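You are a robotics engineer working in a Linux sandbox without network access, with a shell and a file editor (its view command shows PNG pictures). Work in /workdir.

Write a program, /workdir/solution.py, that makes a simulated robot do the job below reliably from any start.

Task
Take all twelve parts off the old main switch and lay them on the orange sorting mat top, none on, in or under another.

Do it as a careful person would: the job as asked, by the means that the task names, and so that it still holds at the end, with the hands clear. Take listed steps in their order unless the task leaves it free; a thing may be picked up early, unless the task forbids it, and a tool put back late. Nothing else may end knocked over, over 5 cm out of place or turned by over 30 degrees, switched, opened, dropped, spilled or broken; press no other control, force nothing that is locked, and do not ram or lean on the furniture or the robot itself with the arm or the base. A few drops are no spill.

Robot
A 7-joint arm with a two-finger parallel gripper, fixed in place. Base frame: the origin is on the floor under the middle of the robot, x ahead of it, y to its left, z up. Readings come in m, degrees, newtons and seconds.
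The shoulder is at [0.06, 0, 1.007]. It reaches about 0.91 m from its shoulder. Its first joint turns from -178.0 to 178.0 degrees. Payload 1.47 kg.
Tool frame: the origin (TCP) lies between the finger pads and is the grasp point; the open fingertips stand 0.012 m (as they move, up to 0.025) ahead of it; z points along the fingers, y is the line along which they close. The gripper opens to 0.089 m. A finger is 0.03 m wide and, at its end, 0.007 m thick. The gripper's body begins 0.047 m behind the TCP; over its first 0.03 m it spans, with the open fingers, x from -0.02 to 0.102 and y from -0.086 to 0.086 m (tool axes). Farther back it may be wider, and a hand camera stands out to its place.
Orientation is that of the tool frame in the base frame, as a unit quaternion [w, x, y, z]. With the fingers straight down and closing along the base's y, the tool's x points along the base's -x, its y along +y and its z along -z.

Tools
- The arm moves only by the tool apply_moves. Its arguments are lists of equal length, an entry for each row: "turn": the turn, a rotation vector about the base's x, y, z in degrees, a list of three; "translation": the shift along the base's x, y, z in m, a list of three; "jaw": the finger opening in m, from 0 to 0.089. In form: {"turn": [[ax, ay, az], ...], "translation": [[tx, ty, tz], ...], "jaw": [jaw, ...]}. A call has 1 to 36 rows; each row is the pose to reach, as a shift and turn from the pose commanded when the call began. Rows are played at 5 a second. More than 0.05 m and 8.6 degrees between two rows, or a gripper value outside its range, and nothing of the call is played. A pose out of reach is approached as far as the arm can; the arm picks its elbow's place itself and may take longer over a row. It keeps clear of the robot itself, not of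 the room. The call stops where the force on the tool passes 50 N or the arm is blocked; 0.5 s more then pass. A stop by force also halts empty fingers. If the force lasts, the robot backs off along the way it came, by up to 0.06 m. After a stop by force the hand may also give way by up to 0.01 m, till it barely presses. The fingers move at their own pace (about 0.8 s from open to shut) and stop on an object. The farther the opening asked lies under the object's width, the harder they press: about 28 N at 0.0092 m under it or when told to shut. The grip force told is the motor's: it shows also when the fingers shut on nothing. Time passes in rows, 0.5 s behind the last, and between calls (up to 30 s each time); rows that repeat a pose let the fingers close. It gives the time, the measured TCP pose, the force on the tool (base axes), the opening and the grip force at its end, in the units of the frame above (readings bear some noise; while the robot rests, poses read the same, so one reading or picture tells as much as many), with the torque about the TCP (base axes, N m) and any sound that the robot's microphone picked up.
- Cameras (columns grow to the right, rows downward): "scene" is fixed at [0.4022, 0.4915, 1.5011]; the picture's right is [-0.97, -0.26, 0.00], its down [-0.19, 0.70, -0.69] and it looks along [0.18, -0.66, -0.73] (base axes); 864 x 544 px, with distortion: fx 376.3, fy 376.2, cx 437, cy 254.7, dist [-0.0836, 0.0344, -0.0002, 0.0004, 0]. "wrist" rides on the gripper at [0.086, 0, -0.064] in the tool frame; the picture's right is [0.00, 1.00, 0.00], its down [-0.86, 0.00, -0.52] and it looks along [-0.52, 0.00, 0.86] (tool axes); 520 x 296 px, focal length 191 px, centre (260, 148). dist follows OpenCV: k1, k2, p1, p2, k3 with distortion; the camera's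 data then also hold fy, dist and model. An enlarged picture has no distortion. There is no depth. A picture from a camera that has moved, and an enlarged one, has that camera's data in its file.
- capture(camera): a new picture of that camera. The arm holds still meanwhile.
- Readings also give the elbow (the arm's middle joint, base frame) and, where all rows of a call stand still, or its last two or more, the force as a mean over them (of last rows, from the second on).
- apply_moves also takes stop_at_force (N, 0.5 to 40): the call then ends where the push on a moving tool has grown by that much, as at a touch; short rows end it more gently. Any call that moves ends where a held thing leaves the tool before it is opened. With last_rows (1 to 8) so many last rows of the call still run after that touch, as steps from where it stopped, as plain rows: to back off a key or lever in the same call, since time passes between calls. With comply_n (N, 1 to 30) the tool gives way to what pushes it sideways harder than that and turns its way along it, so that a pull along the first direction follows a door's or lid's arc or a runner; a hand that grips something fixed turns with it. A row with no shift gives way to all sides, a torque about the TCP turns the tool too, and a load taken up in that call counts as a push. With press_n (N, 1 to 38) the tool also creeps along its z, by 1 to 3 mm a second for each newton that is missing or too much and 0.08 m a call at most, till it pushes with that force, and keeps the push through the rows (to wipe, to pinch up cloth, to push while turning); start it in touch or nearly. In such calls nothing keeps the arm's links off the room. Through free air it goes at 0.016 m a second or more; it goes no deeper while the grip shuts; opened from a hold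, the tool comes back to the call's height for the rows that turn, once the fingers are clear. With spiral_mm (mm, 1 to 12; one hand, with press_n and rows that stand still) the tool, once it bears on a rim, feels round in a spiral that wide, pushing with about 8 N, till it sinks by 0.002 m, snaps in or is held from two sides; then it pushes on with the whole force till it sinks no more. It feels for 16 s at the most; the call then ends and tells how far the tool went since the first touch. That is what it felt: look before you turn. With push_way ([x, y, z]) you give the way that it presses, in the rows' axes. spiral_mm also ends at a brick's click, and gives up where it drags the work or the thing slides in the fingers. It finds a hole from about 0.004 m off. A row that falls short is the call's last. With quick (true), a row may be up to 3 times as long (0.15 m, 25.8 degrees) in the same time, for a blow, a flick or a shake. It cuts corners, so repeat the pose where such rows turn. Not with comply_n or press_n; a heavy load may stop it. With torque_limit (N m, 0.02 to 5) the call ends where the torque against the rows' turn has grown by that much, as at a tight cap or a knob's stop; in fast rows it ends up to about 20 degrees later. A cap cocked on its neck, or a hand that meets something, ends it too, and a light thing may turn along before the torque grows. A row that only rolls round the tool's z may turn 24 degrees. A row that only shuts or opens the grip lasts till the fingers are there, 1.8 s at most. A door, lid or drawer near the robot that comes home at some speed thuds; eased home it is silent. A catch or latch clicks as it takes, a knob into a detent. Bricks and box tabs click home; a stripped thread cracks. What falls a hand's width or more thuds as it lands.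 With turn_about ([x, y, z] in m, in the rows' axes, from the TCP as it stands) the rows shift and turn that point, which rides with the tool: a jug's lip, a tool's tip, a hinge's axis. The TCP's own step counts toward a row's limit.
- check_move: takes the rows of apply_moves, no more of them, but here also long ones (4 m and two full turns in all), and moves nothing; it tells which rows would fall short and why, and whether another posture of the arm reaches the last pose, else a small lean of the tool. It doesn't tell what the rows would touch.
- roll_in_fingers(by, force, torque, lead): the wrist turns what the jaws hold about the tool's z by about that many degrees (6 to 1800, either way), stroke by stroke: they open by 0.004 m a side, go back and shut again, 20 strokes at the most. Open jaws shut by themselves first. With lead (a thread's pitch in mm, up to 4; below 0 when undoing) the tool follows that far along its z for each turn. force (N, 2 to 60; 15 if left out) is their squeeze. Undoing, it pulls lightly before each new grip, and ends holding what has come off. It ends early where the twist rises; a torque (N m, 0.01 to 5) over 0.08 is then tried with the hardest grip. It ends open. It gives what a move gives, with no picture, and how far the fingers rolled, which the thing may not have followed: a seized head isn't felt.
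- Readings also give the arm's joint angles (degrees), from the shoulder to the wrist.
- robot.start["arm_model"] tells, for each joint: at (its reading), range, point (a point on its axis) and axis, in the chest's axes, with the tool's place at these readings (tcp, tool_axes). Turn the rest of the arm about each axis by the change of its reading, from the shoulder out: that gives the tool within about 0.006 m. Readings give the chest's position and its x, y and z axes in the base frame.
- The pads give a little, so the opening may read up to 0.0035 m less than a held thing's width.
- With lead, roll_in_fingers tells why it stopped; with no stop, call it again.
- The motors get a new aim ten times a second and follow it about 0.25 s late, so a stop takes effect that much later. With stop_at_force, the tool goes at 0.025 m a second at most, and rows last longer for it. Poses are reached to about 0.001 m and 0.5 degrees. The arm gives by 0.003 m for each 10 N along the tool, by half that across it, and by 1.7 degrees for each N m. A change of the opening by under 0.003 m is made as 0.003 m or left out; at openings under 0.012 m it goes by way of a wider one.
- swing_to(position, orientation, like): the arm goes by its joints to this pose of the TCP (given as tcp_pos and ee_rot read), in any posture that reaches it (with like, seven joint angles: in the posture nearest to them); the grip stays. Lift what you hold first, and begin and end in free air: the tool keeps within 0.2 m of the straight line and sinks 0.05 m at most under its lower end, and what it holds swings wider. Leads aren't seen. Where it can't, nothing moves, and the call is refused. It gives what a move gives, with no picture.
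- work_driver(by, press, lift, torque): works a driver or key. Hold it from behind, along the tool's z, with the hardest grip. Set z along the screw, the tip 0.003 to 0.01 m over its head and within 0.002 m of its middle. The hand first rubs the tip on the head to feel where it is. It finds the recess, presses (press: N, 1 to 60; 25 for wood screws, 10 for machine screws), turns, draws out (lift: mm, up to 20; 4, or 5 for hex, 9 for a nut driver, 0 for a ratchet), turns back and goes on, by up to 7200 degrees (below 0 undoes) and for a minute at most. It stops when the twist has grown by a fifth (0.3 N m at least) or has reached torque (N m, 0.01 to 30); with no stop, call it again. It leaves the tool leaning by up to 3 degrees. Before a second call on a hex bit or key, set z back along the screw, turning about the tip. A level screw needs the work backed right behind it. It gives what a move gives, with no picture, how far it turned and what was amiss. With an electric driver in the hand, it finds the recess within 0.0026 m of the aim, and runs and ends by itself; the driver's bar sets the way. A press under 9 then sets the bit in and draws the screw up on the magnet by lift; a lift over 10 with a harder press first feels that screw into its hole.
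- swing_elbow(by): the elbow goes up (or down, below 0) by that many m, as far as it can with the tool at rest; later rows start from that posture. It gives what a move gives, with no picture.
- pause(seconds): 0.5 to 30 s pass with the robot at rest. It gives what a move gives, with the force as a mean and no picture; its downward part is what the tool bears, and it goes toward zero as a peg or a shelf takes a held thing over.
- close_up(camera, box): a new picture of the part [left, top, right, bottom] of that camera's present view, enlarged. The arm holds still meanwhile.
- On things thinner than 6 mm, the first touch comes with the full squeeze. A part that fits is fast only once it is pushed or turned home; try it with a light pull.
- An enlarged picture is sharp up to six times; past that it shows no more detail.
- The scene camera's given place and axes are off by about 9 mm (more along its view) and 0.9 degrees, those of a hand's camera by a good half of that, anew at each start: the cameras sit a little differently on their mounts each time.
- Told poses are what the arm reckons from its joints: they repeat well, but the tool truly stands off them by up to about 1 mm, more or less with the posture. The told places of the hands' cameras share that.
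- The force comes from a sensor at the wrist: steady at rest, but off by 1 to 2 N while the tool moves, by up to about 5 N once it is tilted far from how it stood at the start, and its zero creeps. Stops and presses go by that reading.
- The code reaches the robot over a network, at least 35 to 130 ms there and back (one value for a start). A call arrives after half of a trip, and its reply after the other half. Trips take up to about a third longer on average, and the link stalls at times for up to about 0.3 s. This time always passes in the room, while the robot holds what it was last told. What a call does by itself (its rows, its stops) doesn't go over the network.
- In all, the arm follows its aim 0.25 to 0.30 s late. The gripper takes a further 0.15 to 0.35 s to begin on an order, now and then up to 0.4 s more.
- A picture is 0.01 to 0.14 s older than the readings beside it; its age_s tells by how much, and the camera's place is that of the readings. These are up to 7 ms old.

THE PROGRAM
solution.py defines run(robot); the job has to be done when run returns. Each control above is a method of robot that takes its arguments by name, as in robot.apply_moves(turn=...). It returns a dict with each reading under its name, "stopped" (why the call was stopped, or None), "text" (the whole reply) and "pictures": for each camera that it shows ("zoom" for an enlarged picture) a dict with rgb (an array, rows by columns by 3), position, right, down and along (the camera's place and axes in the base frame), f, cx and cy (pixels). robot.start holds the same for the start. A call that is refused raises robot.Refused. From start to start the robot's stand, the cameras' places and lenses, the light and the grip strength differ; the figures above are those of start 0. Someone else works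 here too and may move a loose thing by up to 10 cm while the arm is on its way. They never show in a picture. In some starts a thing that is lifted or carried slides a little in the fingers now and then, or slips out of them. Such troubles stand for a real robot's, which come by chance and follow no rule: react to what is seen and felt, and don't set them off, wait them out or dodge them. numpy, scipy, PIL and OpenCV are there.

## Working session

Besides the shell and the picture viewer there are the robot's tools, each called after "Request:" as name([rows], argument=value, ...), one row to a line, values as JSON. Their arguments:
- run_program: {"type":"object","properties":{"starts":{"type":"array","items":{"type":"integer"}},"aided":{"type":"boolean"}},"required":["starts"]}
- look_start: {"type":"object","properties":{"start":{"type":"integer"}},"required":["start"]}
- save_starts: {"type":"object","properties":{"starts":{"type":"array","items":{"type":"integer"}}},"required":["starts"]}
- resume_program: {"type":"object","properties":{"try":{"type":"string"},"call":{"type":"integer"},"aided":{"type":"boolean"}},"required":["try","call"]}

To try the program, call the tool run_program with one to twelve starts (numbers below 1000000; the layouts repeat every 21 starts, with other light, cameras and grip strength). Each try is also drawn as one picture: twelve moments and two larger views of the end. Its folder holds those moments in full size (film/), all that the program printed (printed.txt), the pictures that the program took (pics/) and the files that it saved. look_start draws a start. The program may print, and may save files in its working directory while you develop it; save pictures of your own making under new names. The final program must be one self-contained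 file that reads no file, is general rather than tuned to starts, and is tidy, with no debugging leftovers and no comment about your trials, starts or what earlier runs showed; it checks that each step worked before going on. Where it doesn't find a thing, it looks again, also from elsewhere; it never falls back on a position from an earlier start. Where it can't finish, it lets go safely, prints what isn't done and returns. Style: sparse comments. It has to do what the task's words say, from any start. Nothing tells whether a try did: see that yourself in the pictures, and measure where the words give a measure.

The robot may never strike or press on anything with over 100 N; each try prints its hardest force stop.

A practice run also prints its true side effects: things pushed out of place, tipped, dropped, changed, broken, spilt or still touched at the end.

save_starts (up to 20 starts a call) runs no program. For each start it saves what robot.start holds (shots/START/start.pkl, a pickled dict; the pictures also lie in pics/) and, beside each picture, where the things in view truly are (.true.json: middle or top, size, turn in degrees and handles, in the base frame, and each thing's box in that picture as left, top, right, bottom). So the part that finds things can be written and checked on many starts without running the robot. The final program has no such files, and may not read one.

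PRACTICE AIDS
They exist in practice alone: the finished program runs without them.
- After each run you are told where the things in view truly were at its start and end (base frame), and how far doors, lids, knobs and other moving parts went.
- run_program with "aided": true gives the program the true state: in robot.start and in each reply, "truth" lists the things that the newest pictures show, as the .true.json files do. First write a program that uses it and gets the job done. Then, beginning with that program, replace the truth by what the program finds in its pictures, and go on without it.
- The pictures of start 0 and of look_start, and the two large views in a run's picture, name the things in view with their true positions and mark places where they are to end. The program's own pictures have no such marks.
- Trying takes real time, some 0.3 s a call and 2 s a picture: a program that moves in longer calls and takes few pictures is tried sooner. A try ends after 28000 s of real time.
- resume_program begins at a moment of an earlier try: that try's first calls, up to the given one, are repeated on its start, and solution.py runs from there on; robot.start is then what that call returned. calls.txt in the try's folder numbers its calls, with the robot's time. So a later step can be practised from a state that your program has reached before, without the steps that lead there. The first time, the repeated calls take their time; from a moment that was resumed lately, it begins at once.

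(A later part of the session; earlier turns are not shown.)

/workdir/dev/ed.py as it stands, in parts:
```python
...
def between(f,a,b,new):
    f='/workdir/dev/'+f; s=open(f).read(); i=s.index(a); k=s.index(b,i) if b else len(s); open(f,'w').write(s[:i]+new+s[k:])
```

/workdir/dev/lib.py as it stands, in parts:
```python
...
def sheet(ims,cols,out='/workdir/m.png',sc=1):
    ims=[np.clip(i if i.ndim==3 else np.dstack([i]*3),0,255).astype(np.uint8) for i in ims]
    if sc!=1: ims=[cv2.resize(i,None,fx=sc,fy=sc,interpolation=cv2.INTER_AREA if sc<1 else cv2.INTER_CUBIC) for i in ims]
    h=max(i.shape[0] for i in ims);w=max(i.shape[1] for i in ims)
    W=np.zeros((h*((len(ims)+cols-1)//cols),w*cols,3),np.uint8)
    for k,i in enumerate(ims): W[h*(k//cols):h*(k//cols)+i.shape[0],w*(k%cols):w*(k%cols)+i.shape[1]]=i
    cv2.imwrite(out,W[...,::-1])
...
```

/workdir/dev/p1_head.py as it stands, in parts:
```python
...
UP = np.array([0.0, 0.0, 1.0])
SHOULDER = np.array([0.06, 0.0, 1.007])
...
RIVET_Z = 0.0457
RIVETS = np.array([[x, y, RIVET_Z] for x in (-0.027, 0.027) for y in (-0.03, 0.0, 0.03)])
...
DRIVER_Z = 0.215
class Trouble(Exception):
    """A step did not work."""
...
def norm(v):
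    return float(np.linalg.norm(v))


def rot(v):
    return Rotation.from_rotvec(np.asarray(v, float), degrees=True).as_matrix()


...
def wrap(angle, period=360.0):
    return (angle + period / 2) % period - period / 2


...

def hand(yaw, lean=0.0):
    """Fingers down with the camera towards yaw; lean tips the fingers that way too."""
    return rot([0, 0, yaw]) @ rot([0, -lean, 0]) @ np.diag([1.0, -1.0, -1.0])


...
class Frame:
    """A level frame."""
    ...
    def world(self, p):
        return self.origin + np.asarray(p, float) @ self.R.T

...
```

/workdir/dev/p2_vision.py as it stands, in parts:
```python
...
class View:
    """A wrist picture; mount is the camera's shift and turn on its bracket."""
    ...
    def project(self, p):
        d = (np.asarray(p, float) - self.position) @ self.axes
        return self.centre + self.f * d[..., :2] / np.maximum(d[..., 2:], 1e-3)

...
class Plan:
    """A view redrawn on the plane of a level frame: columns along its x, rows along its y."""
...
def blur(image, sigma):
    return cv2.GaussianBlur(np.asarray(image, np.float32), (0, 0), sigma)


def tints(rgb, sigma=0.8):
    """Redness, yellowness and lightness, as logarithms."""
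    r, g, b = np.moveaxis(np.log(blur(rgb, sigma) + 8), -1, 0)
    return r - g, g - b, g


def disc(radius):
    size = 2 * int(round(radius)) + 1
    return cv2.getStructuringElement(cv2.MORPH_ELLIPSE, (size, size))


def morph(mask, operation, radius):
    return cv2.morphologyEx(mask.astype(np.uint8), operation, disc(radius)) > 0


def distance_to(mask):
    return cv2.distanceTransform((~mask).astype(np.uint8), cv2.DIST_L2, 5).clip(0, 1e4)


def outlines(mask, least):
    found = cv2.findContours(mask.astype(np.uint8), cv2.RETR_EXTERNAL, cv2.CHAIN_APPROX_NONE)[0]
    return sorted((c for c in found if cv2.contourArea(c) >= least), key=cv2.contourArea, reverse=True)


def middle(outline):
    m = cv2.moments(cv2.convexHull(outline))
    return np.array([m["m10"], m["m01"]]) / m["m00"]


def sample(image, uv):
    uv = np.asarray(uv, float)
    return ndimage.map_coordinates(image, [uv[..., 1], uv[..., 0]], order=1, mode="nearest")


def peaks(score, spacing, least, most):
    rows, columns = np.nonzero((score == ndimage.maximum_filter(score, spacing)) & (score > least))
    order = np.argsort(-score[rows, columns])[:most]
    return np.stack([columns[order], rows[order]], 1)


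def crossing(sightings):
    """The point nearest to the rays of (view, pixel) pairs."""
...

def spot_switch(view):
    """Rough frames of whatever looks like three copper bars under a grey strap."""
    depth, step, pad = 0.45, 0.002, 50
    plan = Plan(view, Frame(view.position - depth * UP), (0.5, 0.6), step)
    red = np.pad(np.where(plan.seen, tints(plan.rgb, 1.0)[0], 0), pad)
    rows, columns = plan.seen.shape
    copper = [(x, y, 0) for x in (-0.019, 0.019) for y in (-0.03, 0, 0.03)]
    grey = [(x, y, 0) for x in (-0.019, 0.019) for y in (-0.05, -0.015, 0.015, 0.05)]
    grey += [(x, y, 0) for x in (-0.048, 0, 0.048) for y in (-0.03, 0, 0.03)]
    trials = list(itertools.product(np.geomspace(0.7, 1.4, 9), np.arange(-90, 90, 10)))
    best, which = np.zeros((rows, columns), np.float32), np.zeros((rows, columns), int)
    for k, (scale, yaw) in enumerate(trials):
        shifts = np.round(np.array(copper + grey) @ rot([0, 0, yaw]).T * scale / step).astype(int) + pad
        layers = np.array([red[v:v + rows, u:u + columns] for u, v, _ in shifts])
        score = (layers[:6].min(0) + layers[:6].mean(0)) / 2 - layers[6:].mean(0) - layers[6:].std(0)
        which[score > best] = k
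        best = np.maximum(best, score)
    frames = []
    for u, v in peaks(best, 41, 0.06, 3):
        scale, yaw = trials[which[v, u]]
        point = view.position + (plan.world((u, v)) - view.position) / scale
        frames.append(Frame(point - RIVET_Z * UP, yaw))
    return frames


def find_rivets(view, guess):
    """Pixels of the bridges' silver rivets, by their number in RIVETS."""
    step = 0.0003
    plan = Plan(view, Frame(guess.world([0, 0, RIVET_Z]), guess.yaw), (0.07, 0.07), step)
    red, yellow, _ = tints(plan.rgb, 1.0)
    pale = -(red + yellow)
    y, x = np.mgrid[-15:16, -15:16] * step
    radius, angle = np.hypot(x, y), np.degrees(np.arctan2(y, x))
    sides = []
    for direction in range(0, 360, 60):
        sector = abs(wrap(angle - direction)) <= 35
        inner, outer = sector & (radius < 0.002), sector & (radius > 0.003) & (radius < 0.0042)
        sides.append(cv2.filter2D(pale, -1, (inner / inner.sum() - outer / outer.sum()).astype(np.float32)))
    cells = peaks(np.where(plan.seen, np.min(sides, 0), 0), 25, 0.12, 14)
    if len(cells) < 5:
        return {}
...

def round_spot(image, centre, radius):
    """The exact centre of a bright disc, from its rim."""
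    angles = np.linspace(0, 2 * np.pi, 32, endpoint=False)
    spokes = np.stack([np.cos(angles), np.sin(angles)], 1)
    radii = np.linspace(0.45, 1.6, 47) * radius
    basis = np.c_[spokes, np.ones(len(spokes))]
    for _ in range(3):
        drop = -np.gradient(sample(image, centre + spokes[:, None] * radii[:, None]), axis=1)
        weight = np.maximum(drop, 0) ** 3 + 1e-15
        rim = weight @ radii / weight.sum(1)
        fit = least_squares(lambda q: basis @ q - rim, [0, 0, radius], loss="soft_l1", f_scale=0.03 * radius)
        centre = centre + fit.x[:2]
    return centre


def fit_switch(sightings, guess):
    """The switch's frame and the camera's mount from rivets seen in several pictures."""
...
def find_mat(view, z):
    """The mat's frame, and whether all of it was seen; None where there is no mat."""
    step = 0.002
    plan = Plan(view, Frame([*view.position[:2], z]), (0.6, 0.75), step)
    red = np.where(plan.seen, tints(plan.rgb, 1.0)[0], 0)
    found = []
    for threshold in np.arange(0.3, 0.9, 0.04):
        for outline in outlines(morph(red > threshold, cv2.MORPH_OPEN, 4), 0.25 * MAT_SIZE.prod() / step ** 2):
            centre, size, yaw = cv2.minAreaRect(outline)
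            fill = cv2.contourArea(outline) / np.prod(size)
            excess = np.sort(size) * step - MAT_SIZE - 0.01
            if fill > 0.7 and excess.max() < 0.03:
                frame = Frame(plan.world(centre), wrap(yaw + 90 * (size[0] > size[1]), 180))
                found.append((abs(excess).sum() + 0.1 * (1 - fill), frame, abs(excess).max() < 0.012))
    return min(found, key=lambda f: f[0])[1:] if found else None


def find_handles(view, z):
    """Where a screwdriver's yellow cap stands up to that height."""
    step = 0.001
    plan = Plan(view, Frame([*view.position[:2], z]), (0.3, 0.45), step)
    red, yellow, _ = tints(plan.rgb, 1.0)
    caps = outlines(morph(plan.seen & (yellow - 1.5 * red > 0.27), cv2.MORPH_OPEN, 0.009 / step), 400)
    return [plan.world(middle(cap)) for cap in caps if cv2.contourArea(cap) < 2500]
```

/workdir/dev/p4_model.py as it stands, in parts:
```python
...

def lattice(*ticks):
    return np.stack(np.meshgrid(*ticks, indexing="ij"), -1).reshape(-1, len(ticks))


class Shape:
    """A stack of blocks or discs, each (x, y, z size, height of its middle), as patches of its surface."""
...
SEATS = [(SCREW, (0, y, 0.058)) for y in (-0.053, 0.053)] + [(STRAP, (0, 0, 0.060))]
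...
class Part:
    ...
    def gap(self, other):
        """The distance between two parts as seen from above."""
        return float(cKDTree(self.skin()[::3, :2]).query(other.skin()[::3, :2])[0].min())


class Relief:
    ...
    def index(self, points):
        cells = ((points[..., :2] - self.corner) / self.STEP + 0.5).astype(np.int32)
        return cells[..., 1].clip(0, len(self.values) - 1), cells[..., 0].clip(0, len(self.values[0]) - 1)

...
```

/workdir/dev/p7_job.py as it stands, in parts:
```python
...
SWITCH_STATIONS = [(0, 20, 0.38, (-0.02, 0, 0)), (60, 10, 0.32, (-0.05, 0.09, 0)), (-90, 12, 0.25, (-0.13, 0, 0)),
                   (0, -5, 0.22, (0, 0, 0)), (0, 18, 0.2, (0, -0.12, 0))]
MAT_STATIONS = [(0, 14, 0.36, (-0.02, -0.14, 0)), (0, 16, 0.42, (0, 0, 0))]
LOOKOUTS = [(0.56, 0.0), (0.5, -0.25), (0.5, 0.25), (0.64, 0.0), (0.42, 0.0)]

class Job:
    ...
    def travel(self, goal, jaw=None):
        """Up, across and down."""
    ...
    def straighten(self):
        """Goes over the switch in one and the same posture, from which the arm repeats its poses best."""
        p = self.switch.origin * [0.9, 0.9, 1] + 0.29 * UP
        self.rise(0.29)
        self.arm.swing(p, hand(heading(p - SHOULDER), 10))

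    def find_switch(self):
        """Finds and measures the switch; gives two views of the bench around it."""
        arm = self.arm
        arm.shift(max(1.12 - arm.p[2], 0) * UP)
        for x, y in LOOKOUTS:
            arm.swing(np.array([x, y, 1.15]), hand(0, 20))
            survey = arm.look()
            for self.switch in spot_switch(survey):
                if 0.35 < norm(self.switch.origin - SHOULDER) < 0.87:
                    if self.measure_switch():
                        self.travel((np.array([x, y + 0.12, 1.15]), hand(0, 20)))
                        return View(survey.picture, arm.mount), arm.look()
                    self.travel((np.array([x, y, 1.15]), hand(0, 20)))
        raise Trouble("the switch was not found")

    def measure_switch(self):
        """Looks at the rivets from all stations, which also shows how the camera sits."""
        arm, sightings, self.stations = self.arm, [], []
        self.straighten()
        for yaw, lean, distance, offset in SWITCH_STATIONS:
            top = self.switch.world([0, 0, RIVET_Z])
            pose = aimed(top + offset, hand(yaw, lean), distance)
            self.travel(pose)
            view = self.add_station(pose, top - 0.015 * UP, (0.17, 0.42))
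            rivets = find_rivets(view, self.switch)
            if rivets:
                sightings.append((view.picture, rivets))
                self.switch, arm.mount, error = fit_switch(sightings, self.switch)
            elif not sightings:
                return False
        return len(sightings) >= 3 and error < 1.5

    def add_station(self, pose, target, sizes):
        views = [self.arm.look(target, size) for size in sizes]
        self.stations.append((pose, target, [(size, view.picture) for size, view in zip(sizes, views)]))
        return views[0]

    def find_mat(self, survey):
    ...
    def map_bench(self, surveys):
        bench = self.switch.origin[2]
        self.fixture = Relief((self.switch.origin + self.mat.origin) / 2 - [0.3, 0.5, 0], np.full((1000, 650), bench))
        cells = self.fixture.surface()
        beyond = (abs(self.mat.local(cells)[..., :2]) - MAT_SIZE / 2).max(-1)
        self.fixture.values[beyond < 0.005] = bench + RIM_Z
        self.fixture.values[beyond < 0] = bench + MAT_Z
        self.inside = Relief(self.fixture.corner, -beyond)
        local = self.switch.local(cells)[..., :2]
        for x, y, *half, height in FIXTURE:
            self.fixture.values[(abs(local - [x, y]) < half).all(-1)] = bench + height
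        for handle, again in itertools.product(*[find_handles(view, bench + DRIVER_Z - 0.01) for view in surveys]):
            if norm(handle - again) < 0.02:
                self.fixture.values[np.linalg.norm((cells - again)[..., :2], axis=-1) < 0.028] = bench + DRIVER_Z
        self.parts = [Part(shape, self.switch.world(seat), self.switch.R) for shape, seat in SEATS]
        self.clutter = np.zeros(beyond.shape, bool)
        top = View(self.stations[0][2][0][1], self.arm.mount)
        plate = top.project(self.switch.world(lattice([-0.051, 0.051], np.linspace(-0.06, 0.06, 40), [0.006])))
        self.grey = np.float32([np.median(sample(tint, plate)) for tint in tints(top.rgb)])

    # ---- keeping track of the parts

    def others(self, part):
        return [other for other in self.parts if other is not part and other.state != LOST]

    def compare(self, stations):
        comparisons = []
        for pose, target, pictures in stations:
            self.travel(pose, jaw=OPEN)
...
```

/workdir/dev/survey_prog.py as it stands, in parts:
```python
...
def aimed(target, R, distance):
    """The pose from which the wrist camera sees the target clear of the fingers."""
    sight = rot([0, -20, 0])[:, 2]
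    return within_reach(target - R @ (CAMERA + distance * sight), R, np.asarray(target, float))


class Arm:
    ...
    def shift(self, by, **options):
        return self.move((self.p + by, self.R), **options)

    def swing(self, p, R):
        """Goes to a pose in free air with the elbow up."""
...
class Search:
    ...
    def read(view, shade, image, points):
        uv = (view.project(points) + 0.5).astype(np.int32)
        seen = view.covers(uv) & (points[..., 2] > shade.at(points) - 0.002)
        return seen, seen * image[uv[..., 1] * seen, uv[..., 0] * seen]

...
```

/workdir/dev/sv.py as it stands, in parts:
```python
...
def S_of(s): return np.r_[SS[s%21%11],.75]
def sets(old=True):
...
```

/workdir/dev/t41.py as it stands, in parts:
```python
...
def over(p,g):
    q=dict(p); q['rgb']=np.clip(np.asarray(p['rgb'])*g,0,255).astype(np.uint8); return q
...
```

View /workdir/m.png

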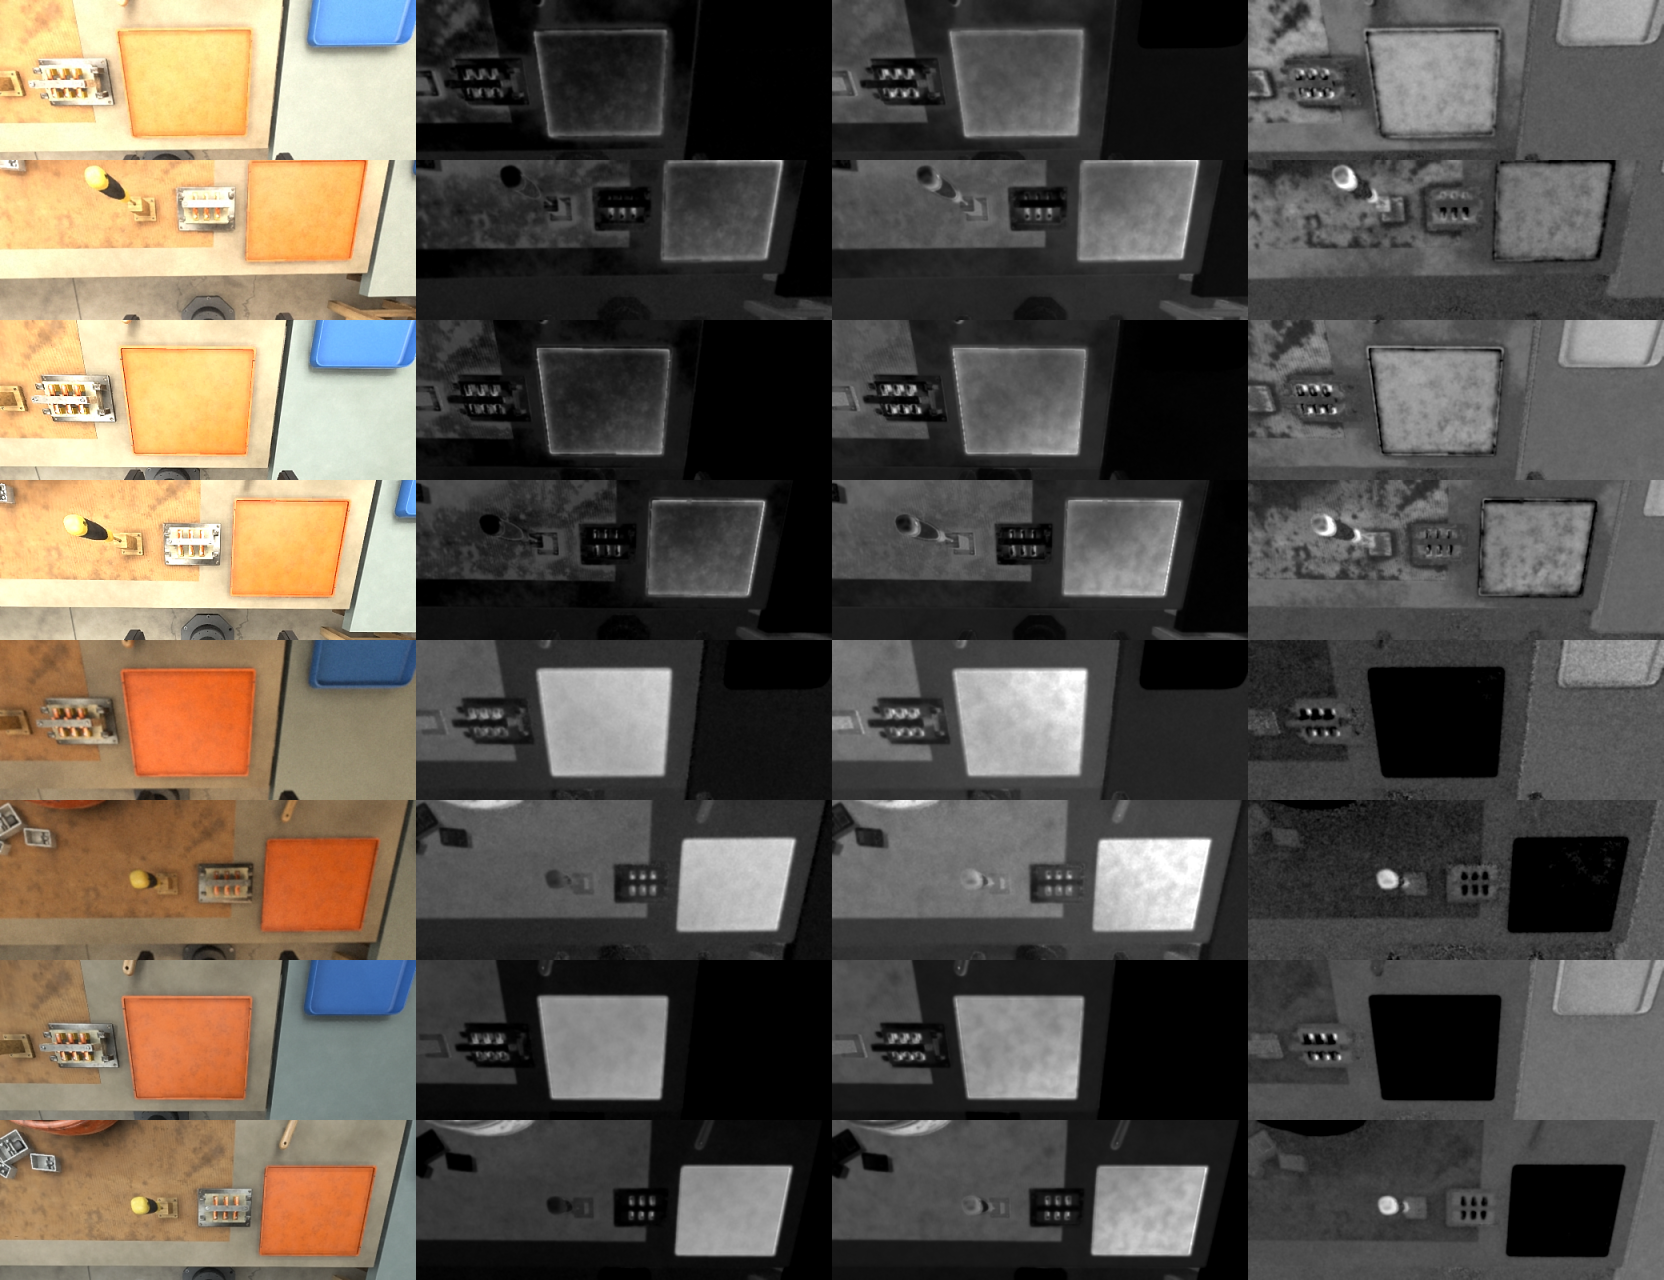

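```bash
cd /workdir && export OMP_NUM_THREADS=1 && cp -r dev /tmp/dev_before_glare 2>/dev/null; cat dev/ed.py; cat > /tmp/e.py <<'E'
import sys; sys.path.insert(0,'dev')
s=open('dev/p2_vision.py').read()
a=s.index('def spot_switch'); b=s.index('def round_spot')
s=s[:a]+'''def spot_switch(view):
    """Pixel and yaw of whatever looks like three coloured bars under a grey strap."""
    step, pad = 0.002, 50
    plan = Plan(view, Frame(view.position - 0.45 * UP), (0.5, 0.6), step)
    colour = np.pad(plan.seen * warmth(plan.rgb), pad)
    rows, columns = plan.seen.shape
    probes = lattice([-0.031, -0.021, 0, 0.021, 0.031], np.arange(-3, 4) * 0.015, [0])
    best, yaws = np.zeros((2, rows, columns), np.float32)
    for scale, yaw in itertools.product(np.geomspace(0.75, 1.35, 11), np.arange(-90, 90, 10)):
        shifts = np.round(probes @ rot([0, 0, yaw]).T * scale / step).astype(int) + pad
        grid = np.array([colour[v:v + rows, u:u + columns] for u, v, _ in shifts]).reshape(5, 7, rows, columns)
        ends = (grid[[0, 3]] + grid[[1, 4]]) / 2
        bars, gaps, strap = ends[:, 1::2], np.maximum(ends[:, :-1:2], ends[:, 2::2]), grid[2]
        score = np.sqrt((bars - gaps).min((0, 1)).clip(0) * (bars.mean((0, 1)) - strap.max(0)).clip(0))
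        yaws[score > best] = yaw
        best = np.maximum(best, score)
    return [(view.project(plan.world((u, v))), yaws[v, u]) for u, v in peaks(best, 41, 0.1, 2)]


def find_rivets(view, guess):
    """Pixels of the bridges' silver rivets, by their number in RIVETS."""
    step, radius = 0.0003, 0.0026
    plan = Plan(view, Frame(guess.world([0, 0, RIVET_Z]), guess.yaw), (0.07, 0.07), step)
    colour = warmth(plan.rgb)
    slopes, spokes = np.gradient(colour), np.mgrid[-15:16, -15:16] * step
    rim = np.exp(-0.5 * ((np.hypot(*spokes) - radius) / 0.0005) ** 2)
    roundness = sum(cv2.filter2D(slope / (np.hypot(*slopes) + 0.02), -1, spoke * rim / (radius * rim.sum()))
                    for slope, spoke in zip(slopes, spokes))
    cells = peaks(plan.seen * roundness, 25, 0.25, 14)
    cells = cells[sample(distance_to(~plan.seen), cells) * step > radius]
    spots, model = (cells - plan.mid) @ [step, step * 1j], RIVETS[:, :2] @ [1, 1j]
    matches, least = {}, 0.0055
    for (a, b), (i, j) in itertools.product(((0, 5), (2, 3), (1, 4)), itertools.permutations(range(len(spots)), 2)):
        gain = (spots[j] - spots[i]) / (model[b] - model[a])
        if 0.8 < abs(gain) < 1.25 and abs(np.angle(gain, deg=True)) < 25:
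            centre = spots[i] - gain * model[a]
            gaps = abs((centre + gain * model)[:, None] - spots)
            cost = np.minimum(gaps.min(1), 0.0018).sum() + 0.08 * abs(centre)
            if cost < least:
                matches, least = {k: cells[gap.argmin()] for k, gap in enumerate(gaps) if gap.min() < 0.0018}, cost
    return {k: view.project(plan.world(round_spot(-colour, cell, radius / step))) for k, cell in matches.items()}


'''+s[b:]
s=s.replace('''def disc(radius):''','''def warmth(rgb):
    """Red over blue, which keeps its contrast in an overexposed picture."""
    return sum(tints(rgb, 1.0)[:2])


def disc(radius):''')
s=s.replace('''    red = np.where(plan.seen, tints(plan.rgb, 1.0)[0], 0)
    found = []
    for threshold in np.arange(0.3, 0.9, 0.04):
        for outline in outlines(morph(red > threshold,''','''    colour = plan.seen * warmth(plan.rgb)
    found = []
    for threshold in np.arange(0.3, 1.6, 0.05):
        for outline in outlines(morph(colour > threshold,''')
a=s.index('def find_handles')
s=s[:a]+'''def find_handles(view, z, grey):
    """Where a screwdriver's yellow cap stands up to that height."""
    step = 0.001
    plan = Plan(view, Frame([*view.position[:2], z]), (0.3, 0.45), step)
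    red, yellow, _ = tints(plan.rgb, 1.0) - grey[:, None, None]
    mask = ndimage.binary_fill_holes(plan.seen & (yellow - 2.5 * red > 0.28))
    caps = outlines(morph(mask, cv2.MORPH_OPEN, 0.009 / step), 400)
    return [plan.world(middle(cap)) for cap in caps if cv2.contourArea(cap) < 2500]


'''
open('dev/p2_vision.py','w').write(s)

s=open('dev/p4_model.py').read()
lat='''def lattice(*ticks):
    return np.stack(np.meshgrid(*ticks, indexing="ij"), -1).reshape(-1, len(ticks))


'''
assert lat in s
open('dev/p4_model.py','w').write(s.replace(lat,''))
s=open('dev/p1_head.py').read()
open('dev/p1_head.py','w').write(s.replace('def hand(',lat+'def hand('))

s=open('dev/p7_job.py').read()
a=s.index('    def find_switch'); b=s.index('    def add_station')
s=s[:a]+'''    def find_switch(self):
        """Looks out till two views agree on the switch, and measures it; gives those views of the bench."""
        arm, surveys, sightings = self.arm, [], []
        arm.shift(max(1.12 - arm.p[2], 0) * UP)
        for lookout in LOOKOUTS:
            arm.swing(*lookout)
            view = arm.look()
            surveys.append(view.picture)
            fresh = [(view, uv, yaw) for uv, yaw in spot_switch(view)]
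            for (_, uv, yaw), (*earlier, earlier_yaw) in itertools.product(fresh, sightings):
                top = crossing([(view, uv), earlier])
                if norm(view.project(top) - uv) < 5 and abs(wrap(yaw - earlier_yaw, 180)) < 25 \\
                        and 0.35 < norm(top - SHOULDER) < 0.87 and 0.3 < view.position[2] - top[2] < 0.65:
                    self.switch = Frame(top - RIVET_Z * UP, yaw)
                    if self.measure_switch():
                        return [View(picture, arm.mount) for picture in surveys]
                    self.travel(lookout)
            sightings += fresh
        raise Trouble("the switch was not found")

    def measure_switch(self):
        """Looks at the rivets from all stations, which also shows how the camera sits."""
        arm, pictures, self.stations = self.arm, [], []
        arm.mount = np.zeros(6)
        self.straighten()
        for yaw, lean, distance, offset in SWITCH_STATIONS:
            top = self.switch.world([0, 0, RIVET_Z])
            pose = aimed(top + offset, hand(yaw, lean), distance)
            self.travel(pose)
            pictures.append(self.add_station(pose, top - 0.015 * UP, (0.17, 0.42)).picture)
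            sightings = [(picture, find_rivets(View(picture, arm.mount), self.switch)) for picture in pictures]
            if any(rivets for _, rivets in sightings):
                self.switch, arm.mount, error = fit_switch(sightings, self.switch)
        return sum(bool(rivets) for _, rivets in sightings) >= 3 and error < 1.5

'''+s[b:]
s=s.replace("LOOKOUTS = [(0.56, 0.0), (0.5, -0.25), (0.5, 0.25), (0.64, 0.0), (0.42, 0.0)]",
"""LOOKOUTS = [(np.array([x, y, 1.15]), hand(0, 20))
            for x, y in ((0.56, 0.0), (0.56, 0.15), (0.56, -0.2), (0.5, 0.3), (0.64, 0.0), (0.44, -0.08))]""")
s=s.replace("        for x, y in LOOKOUTS:\n            if found:","        for lookout in LOOKOUTS:\n            if found:")
s=s.replace("self.travel((np.array([x, y, 1.15]), hand(0, 20)))","self.travel(lookout)")
old=s[s.index("        for handle, again in itertools.product"):s.index("    # ---- keeping track")]
s=s.replace(old,'''        top = View(self.stations[0][2][0][1], self.arm.mount)
        plate = top.project(self.switch.world(lattice([-0.051, 0.051], np.linspace(-0.06, 0.06, 40), [0.006])))
        self.grey = np.float32([np.median(sample(tint, plate)) for tint in tints(top.rgb)])
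        handles = [handle for view in surveys for handle in find_handles(view, bench + DRIVER_Z - 0.01, self.grey)]
        for handle, again in itertools.combinations(handles, 2):
            if norm(handle - again) < 0.015:
                self.fixture.values[np.linalg.norm((cells - again)[..., :2], axis=-1) < 0.028] = bench + DRIVER_Z
        self.parts = [Part(shape, self.switch.world(seat), self.switch.R) for shape, seat in SEATS]
        self.clutter = np.zeros(beyond.shape, bool)

''')
open('dev/p7_job.py','w').write(s)
E
python3 /tmp/e.py; cat > dev/t46.py <<'E'
import sys; sys.path.insert(0,'dev')
from sv import *
from t41 import over
D=dict(sets(True)); L=[(39,1),(39,1.15),(1067,1.3),(1017,1.6),(1050,1.5),(1023,1.7),(1069,.5)]+[(s,1) for s in D if s!=39]
for s,g in L[int(sys.argv[1])::2]:
    o=D[s]; S=S_of(s); line=f'{s:4d} {g:.1f} '
    look=[over(p,g) for p in (o['look'][0],o['look'][-1])]; G=Frame(S+[.008,-.005,.01],8)
    if len(o['look'])>1:
        vs=[View(p,np.zeros(6)) for p in look]; sp=[spot_switch(v) for v in vs]; line+=f'{len(sp[0])}{len(sp[1])} '
        if all(sp):
            top=crossing([(v,x[0][0]) for v,x in zip(vs,sp)]); G=Frame(top-RIVET_Z*UP,sp[1][0][1])
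            line+=f'{((G.origin-S)*1e3).round()} {G.yaw:.0f} m{norm(vs[1].project(top)-sp[1][0][0]):.1f}'
    pics=[];m=np.zeros(6)
    for st in o['stations']:
        pics.append(over(st[2][0][1],g)); sights=[(p,find_rivets(View(p,m),G)) for p in pics]
        if any(r for _,r in sights): G,m,e=fit_switch(sights,G)
    line+=' riv '+''.join(str(len(r)) for _,r in sights)+f' {((G.origin-S)*1e3).round(1)} res {e:.2f}'
    if 'mat' in o:
        mt=find_mat(View(over(o['mat'],g),m),.754); line+=' mat '+(f'{((mt[0].origin-S-[-.015,-.285,0])[:2]*1e3).round()} {mt[1]}' if mt else 'None')
    ms=[find_mat(View(over(p,g),m),.754) for p in o['look']]
    line+=' '+''.join('-' if not x else 'y' if norm(x[0].origin-S-[-.015,-.285,0])<.1 else 'X' for x in ms)
    top=View(pics[0],m); plate = top.project(G.world(lattice([-0.051, 0.051], np.linspace(-0.06, 0.06, 40), [0.006])))
    grey = np.float32([np.median(sample(tint, plate)) for tint in tints(top.rgb)])
    H=[find_handles(View(p,m),.75+DRIVER_Z-.01,grey) for p in look]
    line+=f' H {[len(h) for h in H]} '+str([((b-S)[:2]*1e3).round().astype(int).tolist()+[round(norm(a-b)*1e3)] for a in H[0] for b in H[1] if norm(a-b)<.02])
    print(line)
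E
python3 dev/t46.py 0 > /tmp/a & python3 dev/t46.py 1 > /tmp/b; wait; cat /tmp/a /tmp/b
```

```text
def sub(f,a,b):
    f='/workdir/dev/'+f; s=open(f).read(); assert s.count(a)==1,(f,a,s.count(a)); open(f,'w').write(s.replace(a,b))
def between(f,a,b,new):
    f='/workdir/dev/'+f; s=open(f).read(); i=s.index(a); k=s.index(b,i) if b else len(s); open(f,'w').write(s[:i]+new+s[k:])
  39 1.0 11 [  8.   6. -14.] 0 m0.2 riv 64466 [1.8 0.7 1. ] res 0.29 mat [ 2. -0.] True yyyyyy H [1, 1] [[6, 181, 0]]
1067 1.3 11 [  9.  -3. -13.] 10 m0.6 riv 60666 [ 0.3 -0.9  2.1] res 0.25 mat [-1. -2.] True yyyyyy H [1, 1] []
1050 1.5 11 [ 6.  2. -8.] 0 m1.0 riv 64666 [-0.3 -0.4  0.2] res 0.23 mat [-2. -0.] True yyyyyy H [3, 1] [[4, 179, 7]]
1069 0.5 11 [  5.   3. -18.] 0 m0.6 riv 65666 [1.9 0.1 0.7] res 0.23 mat [ 1. -1.] True yyyyyy H [0, 1] []
1021 1.0 11 [10.  4. -5.] 0 m0.0 riv 65666 [ 0.7 -0.3  1.7] res 0.21 mat [ 2. -1.] True yyyyyy H [1, 1] [[4, 179, 2]]
1028 1.0 11 [-2. -3. -5.] 0 m0.3 riv 65466 [-0.5 -0.2 -0.1] res 0.20 mat [ 1. -2.] True yyyyyy H [0, 1] []
1046 1.0 12 [  4.  -2. -18.] 0 m0.1 riv 65666 [ 0.6 -0.3 -0.1] res 0.34 mat [ 1. -2.] True yyyyyy H [2, 1] [[5, 180, 2]]
1051 1.0 11 [  5.  -8. -21.] 0 m0.8 riv 65666 [ 1.  -0.3 -0.4] res 0.30 mat [ 2. -1.] True yyyyyy H [1, 1] [[5, 181, 0]]
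1069 1.0 11 [  5.   3. -18.] 0 m0.6 riv 65666 [1.9 0.1 0.8] res 0.25 mat [ 1. -1.] True yyyyyy H [0, 2] []
  38 1.0 11 [  4. -10. -11.] 0 m0.1 riv 66666 [ 0.3 -1.7 -0.4] res 0.34 yy H [1, 1] []
  36 1.0 11 [  2.  -2. -12.] 0 m0.1 riv 66666 [ 0.8 -1.3  1.4] res 0.28 yy H [2, 1] [[6, 179, 1]]
  34 1.0 11 [  1.   0. -14.] 0 m0.4 riv 66666 [-0.7  0.   0.3] res 0.25 yy H [1, 1] [[3, 181, 1]]
  30 1.0 11 [  1.  -4. -14.] 0 m0.5 riv 66666 [ 0.4 -1.5  1.4] res 0.26 yy H [2, 1] [[6, 180, 3]]
   8 1.0 11 [ -6.  -7. -28.] 0 m0.8 riv 66666 [ 0.5  0.1 -4.4] res 0.53 yy H [1, 1] [[6, 178, 1]]
   5 1.0 11 [ -2.   1. -13.] 0 m0.5 riv 66666 [-0.6 -1.   0.1] res 0.32 yy H [1, 1] [[5, 180, 0]]
   6 1.0  riv 66666 [ 0. -1.  1.] res 0.21 y H [2, 2] [[46, -384, 0], [4, 179, 0]]
   1 1.0  riv 66666 [-0.7  0.1  0.5] res 0.37 y H [1, 1] [[4, 181, 0]]
   4 1.0  riv 66666 [-0.1  0.7 -0.1] res 0.30 y H [2, 2] [[92, -356, 0], [5, 181, 0]]
  39 1.1 11 [13.  4. -6.] 10 m0.3 riv 60460 [1.8 1.6 1.7] res 0.16 mat [ 1. -1.] True yyyyyy H [2, 1] []
1017 1.6 11 [ -1.  -2. -21.] 10 m0.6 riv 56466 [-0.2  0.8 -1.4] res 0.33 mat [-0. -2.] True yyyyyy H [3, 0] []
1023 1.7 11 [-18.   5. -20.] 0 m0.5 riv 66466 [0.5 0.9 0.8] res 0.28 mat [1. 1.] True yyyyyy H [3, 3] []
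1017 1.0 11 [ -1.  -1. -29.] 0 m0.3 riv 66466 [-0.2  0.8 -1.2] res 0.30 mat [-0. -0.] True yyyyyy H [1, 1] [[4, 180, 1]]
1023 1.0 11 [-10.   1. -19.] 0 m1.0 riv 66466 [0.5 0.8 1.3] res 0.19 mat [-1.  1.] True yyyyyy H [2, 1] [[6, 182, 1]]
1041 1.0 11 [-14.  -0. -26.] 0 m0.2 riv 66466 [-0.8 -1.  -0. ] res 0.31 mat [-1. -1.] True yyyyyy H [1, 1] [[3, 179, 1]]
1050 1.0 11 [ 5.  2. -8.] 0 m0.5 riv 65666 [-0.3 -0.4  0.5] res 0.19 mat [-0. -0.] True yyyyyy H [2, 1] [[4, 179, 1]]
1067 1.0 11 [  9.  -2. -20.] 0 m0.8 riv 65666 [ 0.3 -0.8  0.5] res 0.23 mat [-1. -1.] True yyyyyy H [2, 1] [[5, 180, 0]]
1071 1.0 11 [  5.   1. -24.] 0 m0.1 riv 65666 [-0.4  0.7  1. ] res 0.31 mat [-2.  0.] True yyyyyy H [2, 1] [[4, 181, 1]]
  37 1.0 11 [ 3.  2. -4.] 0 m0.1 riv 66666 [ 0.5 -0.7  0.6] res 0.25 yy H [1, 1] [[5, 180, 0]]
  35 1.0 11 [ 5.  2. -7.] 0 m0.5 riv 66666 [ 0.3 -0.3  2.1] res 0.25 yy H [1, 1] [[6, 179, 1]]
  32 1.0 11 [13. -1. -2.] 0 m0.4 riv 66666 [ 0.1 -1.2  0.5] res 0.30 yy H [2, 1] [[6, 179, 1]]
   9 1.0 11 [ -4.  -2. -22.] 0 m0.1 riv 66666 [1.  0.7 0. ] res 0.24 yy H [1, 1] [[6, 181, 0]]
   7 1.0 11 [ -2.   6. -21.] 0 m0.1 riv 66666 [-0.8 -0.7  0.9] res 0.30 yy H [1, 1] [[4, 179, 1]]
   2 1.0 11 [-4.  2. -9.] 0 m0.4 riv 66666 [ 0.4 -0.8  0.1] res 0.35 yy H [1, 1] [[6, 179, 0]]
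   3 1.0  riv 66666 [0.2 1.2 0.4] res 0.22 y H [1, 1] [[4, 182, 0]]
   0 1.0  riv 66666 [-0.3  0.4  0.5] res 0.33 y H [2, 2] [[22, -423, 0], [4, 180, 0]]
```

```bash
cd /workdir && export OMP_NUM_THREADS=1 && cat > dev/t47.py <<'E'
import sys; sys.path.insert(0,'dev')
from sv import *
from t41 import over
D=dict(sets(True)); ims=[]
for s,g in [(39,1),(39,1.15),(1067,1.3),(1017,1.6),(1023,1.7),(1069,1),(1028,1),(38,1),(1051,1)]:
    o=D[s]; S=S_of(s)
    top=View(over(o['stations'][0][2][0][1],g),np.zeros(6)); plate = top.project(Frame(S).world(lattice([-0.051, 0.051], np.linspace(-0.06, 0.06, 40), [0.006])))
    grey = np.float32([np.median(sample(tint, plate)) for tint in tints(top.rgb)])
    for p in (o['look'][0],o['look'][-1]):
        plan=Plan(View(over(p,g),np.zeros(6)),Frame(S+[0,.18,.205]),(.05,.05),.001)
        r,y,_=tints(plan.rgb,1.0)-grey[:,None,None]
        ims+=[plan.rgb,(y-2.5*r)*300+60]
sheet(ims,12,sc=1.3)
E
python3 dev/t47.py
```

```text
(no output)
```

View /workdir/m.png

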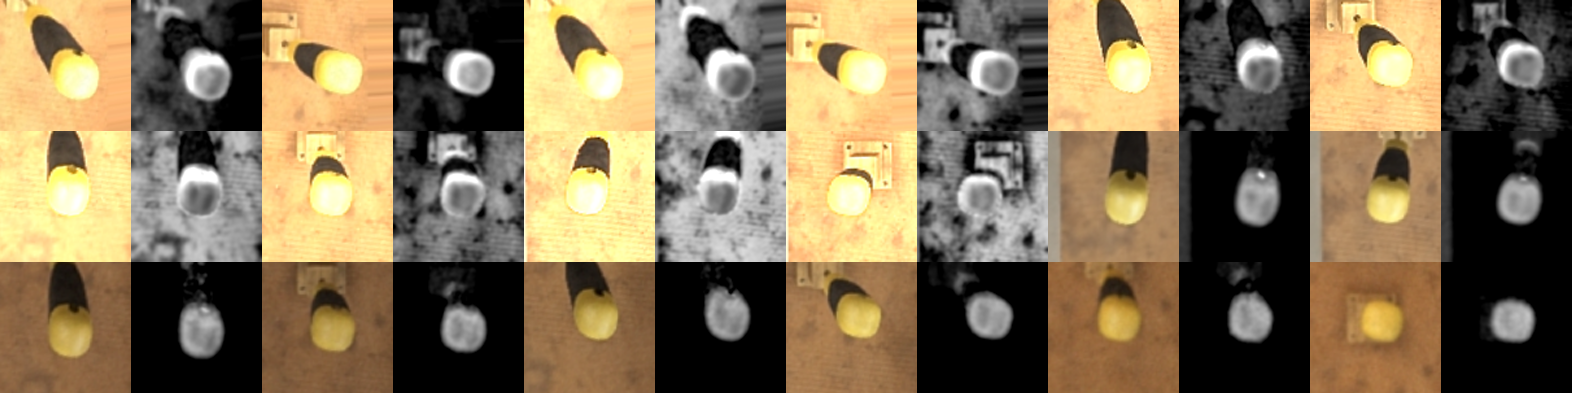

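```bash
cd /workdir && export OMP_NUM_THREADS=1 && cat > /tmp/e.py <<'E'
import sys; sys.path.insert(0,'dev')
from ed import *
between('p2_vision.py','def find_handles',None,'''def find_handles(views, frame):
    """Where two views agree that a screwdriver's yellow cap stands up to the frame's height."""
    scores = []
    for view in views:
        plan = Plan(view, frame, (0.3, 0.4), 0.002)
        red, yellow, _ = tints(plan.rgb)
        scores.append(plan.seen * (blur(yellow - 2.5 * red, 4) - blur(yellow - 2.5 * red, 12)))
    return plan.world(peaks(np.sort(scores, 0)[-2], 15, 0.15, 1))


''')
between('p7_job.py','        top = View(self.stations[0][2][0][1]','    # ---- keeping track','''        for handle in find_handles(surveys, Frame(self.switch.origin + (DRIVER_Z - 0.01) * UP)):
            self.fixture.values[np.linalg.norm((cells - handle)[..., :2], axis=-1) < 0.028] = bench + DRIVER_Z
        self.parts = [Part(shape, self.switch.world(seat), self.switch.R) for shape, seat in SEATS]
        self.clutter = np.zeros(beyond.shape, bool)
        top = View(self.stations[0][2][0][1], self.arm.mount)
        plate = top.project(self.switch.world(lattice([-0.051, 0.051], np.linspace(-0.06, 0.06, 40), [0.006])))
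        self.grey = np.float32([np.median(sample(tint, plate)) for tint in tints(top.rgb)])

''')
E
python3 /tmp/e.py; cat > dev/t48.py <<'E'
import sys; sys.path.insert(0,'dev')
from sv import *
from t41 import over
D=dict(sets(True)); L=[(39,1),(39,1.15),(1067,1.3),(1017,1.6),(1050,1.5),(1023,1.7),(1069,.5)]+[(s,1) for s in D if s!=39]
for s,g in L:
    o=D[s]; S=S_of(s)
    if len(o['look'])<2: continue
    views=[View(over(p,g),np.zeros(6)) for p in (o['look'][0],o['look'][-1])]; frame=Frame(S+.205*UP)
    scores = []
    for view in views:
        plan = Plan(view, frame, (0.3, 0.4), 0.002)
        red, yellow, _ = tints(plan.rgb)
        scores.append(plan.seen * (blur(yellow - 2.5 * red, 4) - blur(yellow - 2.5 * red, 12)))
    sc=np.sort(scores, 0)[-2]; c=peaks(sc,15,0.0,2)
    print(s,g,[(((plan.world(k)-S)[:2]*1e3).round().astype(int).tolist(),round(float(sc[k[1],k[0]]),2)) for k in c],len(find_handles(views,frame)),end=' || ')
E
python3 dev/t48.py; cat dev/p5_search.py
```

```text
39 1 [([4, 182], 0.4), ([14, -194], 0.17)] 1 || 39 1.15 [([0, 180], 0.22), ([14, -196], 0.18)] 1 || 1067 1.3 [([6, 174], 0.28), ([-174, -336], 0.09)] 1 || 1017 1.6 [([-2, 168], 0.16), ([-64, 6], 0.1)] 1 || 1050 1.5 [([6, 174], 0.45), ([-32, 120], 0.12)] 1 || 1023 1.7 [([146, 336], 0.15), ([156, 280], 0.14)] 1 || 1069 0.5 [([10, 182], 0.34), ([108, -154], 0.22)] 1 || 1017 1 [([2, 178], 0.42), ([82, -164], 0.19)] 1 || 1021 1 [([14, 190], 0.39), ([-124, -158], 0.22)] 1 || 1023 1 [([-2, 180], 0.49), ([-94, -144], 0.2)] 1 || 1028 1 [([4, 180], 0.4), ([84, -162], 0.22)] 1 || 1041 1 [([-8, 174], 0.39), ([72, -98], 0.23)] 1 || 1046 1 [([6, 178], 0.41), ([-132, -162], 0.22)] 1 || 1050 1 [([8, 180], 0.44), ([-150, -198], 0.19)] 1 || 1051 1 [([4, 174], 0.42), ([-108, -144], 0.22)] 1 || 1067 1 [([12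, 180], 0.47), ([-128, -204], 0.18)] 1 || 1069 1 [([10, 180], 0.37), ([108, -154], 0.23)] 1 || 1071 1 [([4, 178], 0.42), ([-152, -188], 0.22)] 1 || 38 1 [([6, 170], 0.4), ([-130, -166], 0.22)] 1 || 37 1 [([8, 182], 0.42), ([-130, -122], 0.22)] 1 || 36 1 [([6, 174], 0.42), ([106, -116], 0.23)] 1 || 35 1 [([10, 178], 0.6), ([-152, -140], 0.22)] 1 || 34 1 [([0, 180], 0.4), ([-130, -166], 0.22)] 1 || 32 1 [([16, 186], 0.42), ([-144, -154], 0.21)] 1 || 30 1 [([2, 178], 0.41), ([-110, -168], 0.22)] 1 || 9 1 [([2, 176], 0.41), ([-112, -180], 0.22)] 1 || 8 1 [([4, 170], 0.41), ([100, -164], 0.2)] 1 || 7 1 [([-2, 180], 0.4), ([-154, -110], 0.2)] 1 || 5 1 [([2, 180], 0.41), ([-134, -110], 0.2)] 1 || 2 1 [([-2, 182], 0.42), ([-132, -170], 0.21)] 1 || # ---------------------------------------------------------------- finding parts again

# How well a pose has to fit the pictures to be believed, or to be worth feeling for.
SURE, DOUBTFUL = 0.17, 0.05


def edge_field(rgb, sigma):
    """Sharp edges as complex numbers of size up to 1, at twice the angle of the edge."""
    down, right = np.gradient(np.log(blur(rgb, 0.7) + 20), axis=(0, 1))
    field = ((down - 1j * right) ** 2).mean(-1)
    field /= np.sqrt(abs(field) + 0.015 ** 2) * np.sqrt(abs(field) + 0.07 ** 2)
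    return blur(field.real, sigma) + 1j * blur(field.imag, sigma)


class Comparison:
    """A view beside the one taken from the same place before the work began."""

    def __init__(self, view, before, ground, grey):
        self.view, self.scale = view, view.f / ((ground - view.position) @ view.axes[:, 2])
        self.now = np.dstack(tints(view.rgb)) - grey
        old, _ = self.redrawn(before, ground[2] + 0.015)
        window = cv2.createHanningWindow(view.rgb.shape[1::-1], cv2.CV_32F)
        shift = cv2.phaseCorrelate(tints(old)[2], tints(view.rgb)[2], window)[0]
        if norm(shift) < 0.005 * self.scale:
            view.centre = view.centre + shift
        old, shared = self.redrawn(before, ground[2] + 0.015)
        self.then = np.dstack(tints(old)) - grey
        self.now -= np.median(self.now - self.then, (0, 1))
        above, below = self.now - cv2.dilate(self.then, disc(1)), cv2.erode(self.then, disc(1)) - self.now
        self.change = shared * np.linalg.norm(np.maximum(above * [2, 2, 1], below * [2, 2, 0.6]).clip(0), axis=-1)
        self.edges = edge_field(view.rgb, 0.6)
        stale = 1.5 * (edge_field(old, 1.2) * self.edges.conj()).real / (abs(self.edges) ** 2 + 1e-6)
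        self.new_edges = self.edges * (1 - stale.clip(0, 1))

    def redrawn(self, before, z):
        """The earlier picture as this view would show it, and where it has any."""
        size = self.view.rgb.shape[1::-1]
        corners = np.float32(lattice([0, size[0]], [0, size[1]]))
        places = np.array([self.view.at_height(uv, z) for uv in corners])
        warp = cv2.getPerspectiveTransform(before.project(places).astype(np.float32), corners)
        return (cv2.warpPerspective(before.rgb, warp, size, borderMode=cv2.BORDER_REPLICATE),
                cv2.warpPerspective(np.ones(size[::-1]), warp, size) > 0.999)

    def evidence(self, metal, vacated, known):
        """For each pixel, from -1 to 1, whether it shows that metal where there was none; and its edges."""
        red, yellow = self.now[..., 0], self.now[..., 1]
        colours = {"brass": (yellow - 1.2 * red - 0.23) / 0.12,
                   "copper": np.minimum(red - 0.27, 0.2 + red - yellow) / 0.15,
                   "steel": (0.07 - red - yellow) / 0.06}
        colour = colours.pop(metal)
        foreign = np.max([value for name, value in colours.items() if name != "copper"], 0).clip(0, 1)
        fresh = np.minimum((self.change - 0.09) / 0.06, (self.change - 0.09) / 0.25).clip(-1, 1)
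        anything = 0.4 * fresh - 0.1 - 0.6 * foreign * (fresh > 0)
        if metal == "copper":
            colour = np.where(self.then[..., 0] > 0.4, -0.1, colour)
            anything += 0.1 * (self.then[..., 0] > 0.4)
        others = self.distance([part.skin() for part in known])
        alike = self.distance([part.skin() for part in known if part.shape.metal == metal])
        score = np.maximum(np.minimum(3 * fresh, colour), np.minimum(anything, 40 * others - 0.2))
        bared, glare = self.distance(vacated) < 0.003, self.view.rgb.max(-1) > 248
        score = np.where(bared, np.where(glare, 0, colour), score)
        score = np.where(alike < 0.0025, np.minimum(score, -0.1), score).clip(-1, 1)
        near = morph(score > 0.05, cv2.MORPH_DILATE, 2)
        return np.where(score < 0, 0.6 * score, score), np.where(bared, self.edges, self.new_edges) * near

    def distance(self, clouds):
        """For each pixel, how far on the bench it seems to lie from the clouds."""
        mask = np.zeros(self.change.shape, np.uint8)
        for cloud in clouds:
            uv = np.round(self.view.project(cloud)).astype(int)
            u, v = uv[self.view.covers(uv)].T
            mask[v, u] = 1
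        return distance_to(morph(mask, cv2.MORPH_CLOSE, 2)) / self.scale


class Search:
    """Finds the pose in which a shape, resting on the relief, best explains the evidence."""

    def __init__(self, shape, relief, clues):
        self.shape, self.clues = shape, clues
        self.ground, self.props = relief.widened(-0.002), relief.widened(0.001)
        self.random = np.random.default_rng(0)

    @staticmethod
    def read(view, shade, image, points):
        uv = (view.project(points) + 0.5).astype(np.int32)
        seen = view.covers(uv) & (points[..., 2] > shade.at(points) - 0.002)
        return seen, seen * image[uv[..., 1] * seen, uv[..., 0] * seen]

    def likely_places(self):
        points = self.ground.surface()[::2, ::2] + 0.005 * UP
        count, total = np.sum([self.read(view, shade, evidence, points) for view, shade, evidence, _ in self.clues], 0)
        heat = blur(np.maximum(total / (count + 1), 0), self.shape.radius / 0.006)
        return [points[v, u] for u, v in peaks(heat, 11, 0.01, 4)]

    def settle(self, p, R):
        """Lets the poses down on the relief; gives their places and how far their least supported side hangs."""
        arms = self.shape.points @ R.transpose(0, 2, 1)
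        points = p[:, None] + arms
        gaps = points[..., 2] - self.props.at(points)
        rise = np.clip(0, self.ground.lift(points) - 0.0005, -gaps.min(1))[:, None]
        gaps, arms = np.maximum(gaps + rise, 0), arms - arms.mean(1, keepdims=True)
        wobbles = [np.where(arms @ level(yaw) > 0.002, gaps, 0.01).min(1) for yaw in range(0, 360, 45)]
        return p + rise * UP, np.max(wobbles, 0)

    def rate(self, p, R):
        """How much of the evidence each pose explains, and that as a share of what it could."""
        shape, turn = self.shape, R.transpose(0, 2, 1)
        points, rims, spans = p[:, None] + shape.points @ turn, p[:, None] + shape.rims @ turn, shape.spans @ turn
        # Upright faces mirror their surroundings, so they tell less.
        trust = 0.5 + 0.5 * R[:, 2] @ shape.facets.T / np.linalg.norm(shape.facets, axis=1).clip(1e-12)
        sharp = (shape.normals[0] * shape.normals[1]).sum(1) < 1e-9
        gain, most = np.zeros(len(p)), np.full(len(p), 0.035 * len(self.clues) * shape.area)
        for view, shade, evidence, edges in self.clues:
            sight, depth = unit(view.position - p[0]) @ R, (p[0] - view.position) @ view.axes
            detail = 0.001 * view.f / depth[2]
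            area = detail * trust * np.maximum(sight @ shape.facets.T, 0)
            seen, value = self.read(view, shade, evidence, points)
            gain, most = gain + (area * value).sum(1), most + (area * seen).sum(1)
            strokes = spans @ (view.axes @ [1, 1j, -(depth[0] + 1j * depth[1]) / depth[2]]) + 1e-9
            one, other = (sight @ normals.T > 0 for normals in shape.normals)
            band = 0.005 * detail * abs(strokes) * ((one ^ other) + 0.6 * (one & other & sharp))
            seen, value = self.read(view, shade, edges, rims)
            gain += (band * (value * strokes.conj() / strokes).real).sum(1)
            most += (band * seen).sum(1)
        return gain, gain / most

    def fit(self, p, R):
        return self.rate(p[None], R[None])[1][0]

    def around(self, place, hints=()):
        """The best pose near the place, and how well it fits, from -1 to 1."""
        count, random = 2400, self.random
        flat = Rotation.create_group("O").as_matrix()[random.integers(24, size=count)]
        tilt = random.normal(0, 25, (count, 3)) * random.integers(2, size=(count, 1))
        R = rot(random.uniform(0, 360, (count, 1)) * UP) @ rot(tilt) @ flat
        p = place + random.normal(0, 0.25 * self.shape.radius, (count, 3))
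        for k, hint in enumerate(hints):
            p[k], R[k] = hint
        return self.improve(p, R, np.geomspace(0.6, 0.06, 16), np.geomspace(60, 2, 16).astype(int))

    def polish(self, p, R):
        return self.improve(p[None], R[None], np.geomspace(0.4, 0.06, 6), [1] * 6)

    def improve(self, p, R, scales, survivors):
        """Keeps the best pose of the best families and scatters offspring round each, ever more closely."""
        families, random = len(p), self.random
        for scale, kept in zip(scales, survivors):
            p, wobble = self.settle(p, R)
            gain, fit = self.rate(p, R)
            merit = gain - abs(gain.max()) * (5 * p[:, 2] + 30 * wobble)
            heads = merit.reshape(-1, families).argmax(0) * families + np.arange(families)
            heads = heads[np.argsort(-merit[heads])[:kept]]
            best, families = (p[heads[0]], R[heads[0]], fit[heads[0]]), kept
            parents = np.tile(heads, 200 // kept + 8)
            jitter = scale * random.normal(size=(2, len(parents), 3)) * random.integers(2, size=(2, len(parents), 3))
            jitter[:, :kept] = 0
            p, R = p[parents] + 0.006 * jitter[0], R[parents] @ rot(30 * jitter[1])
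        return best
```

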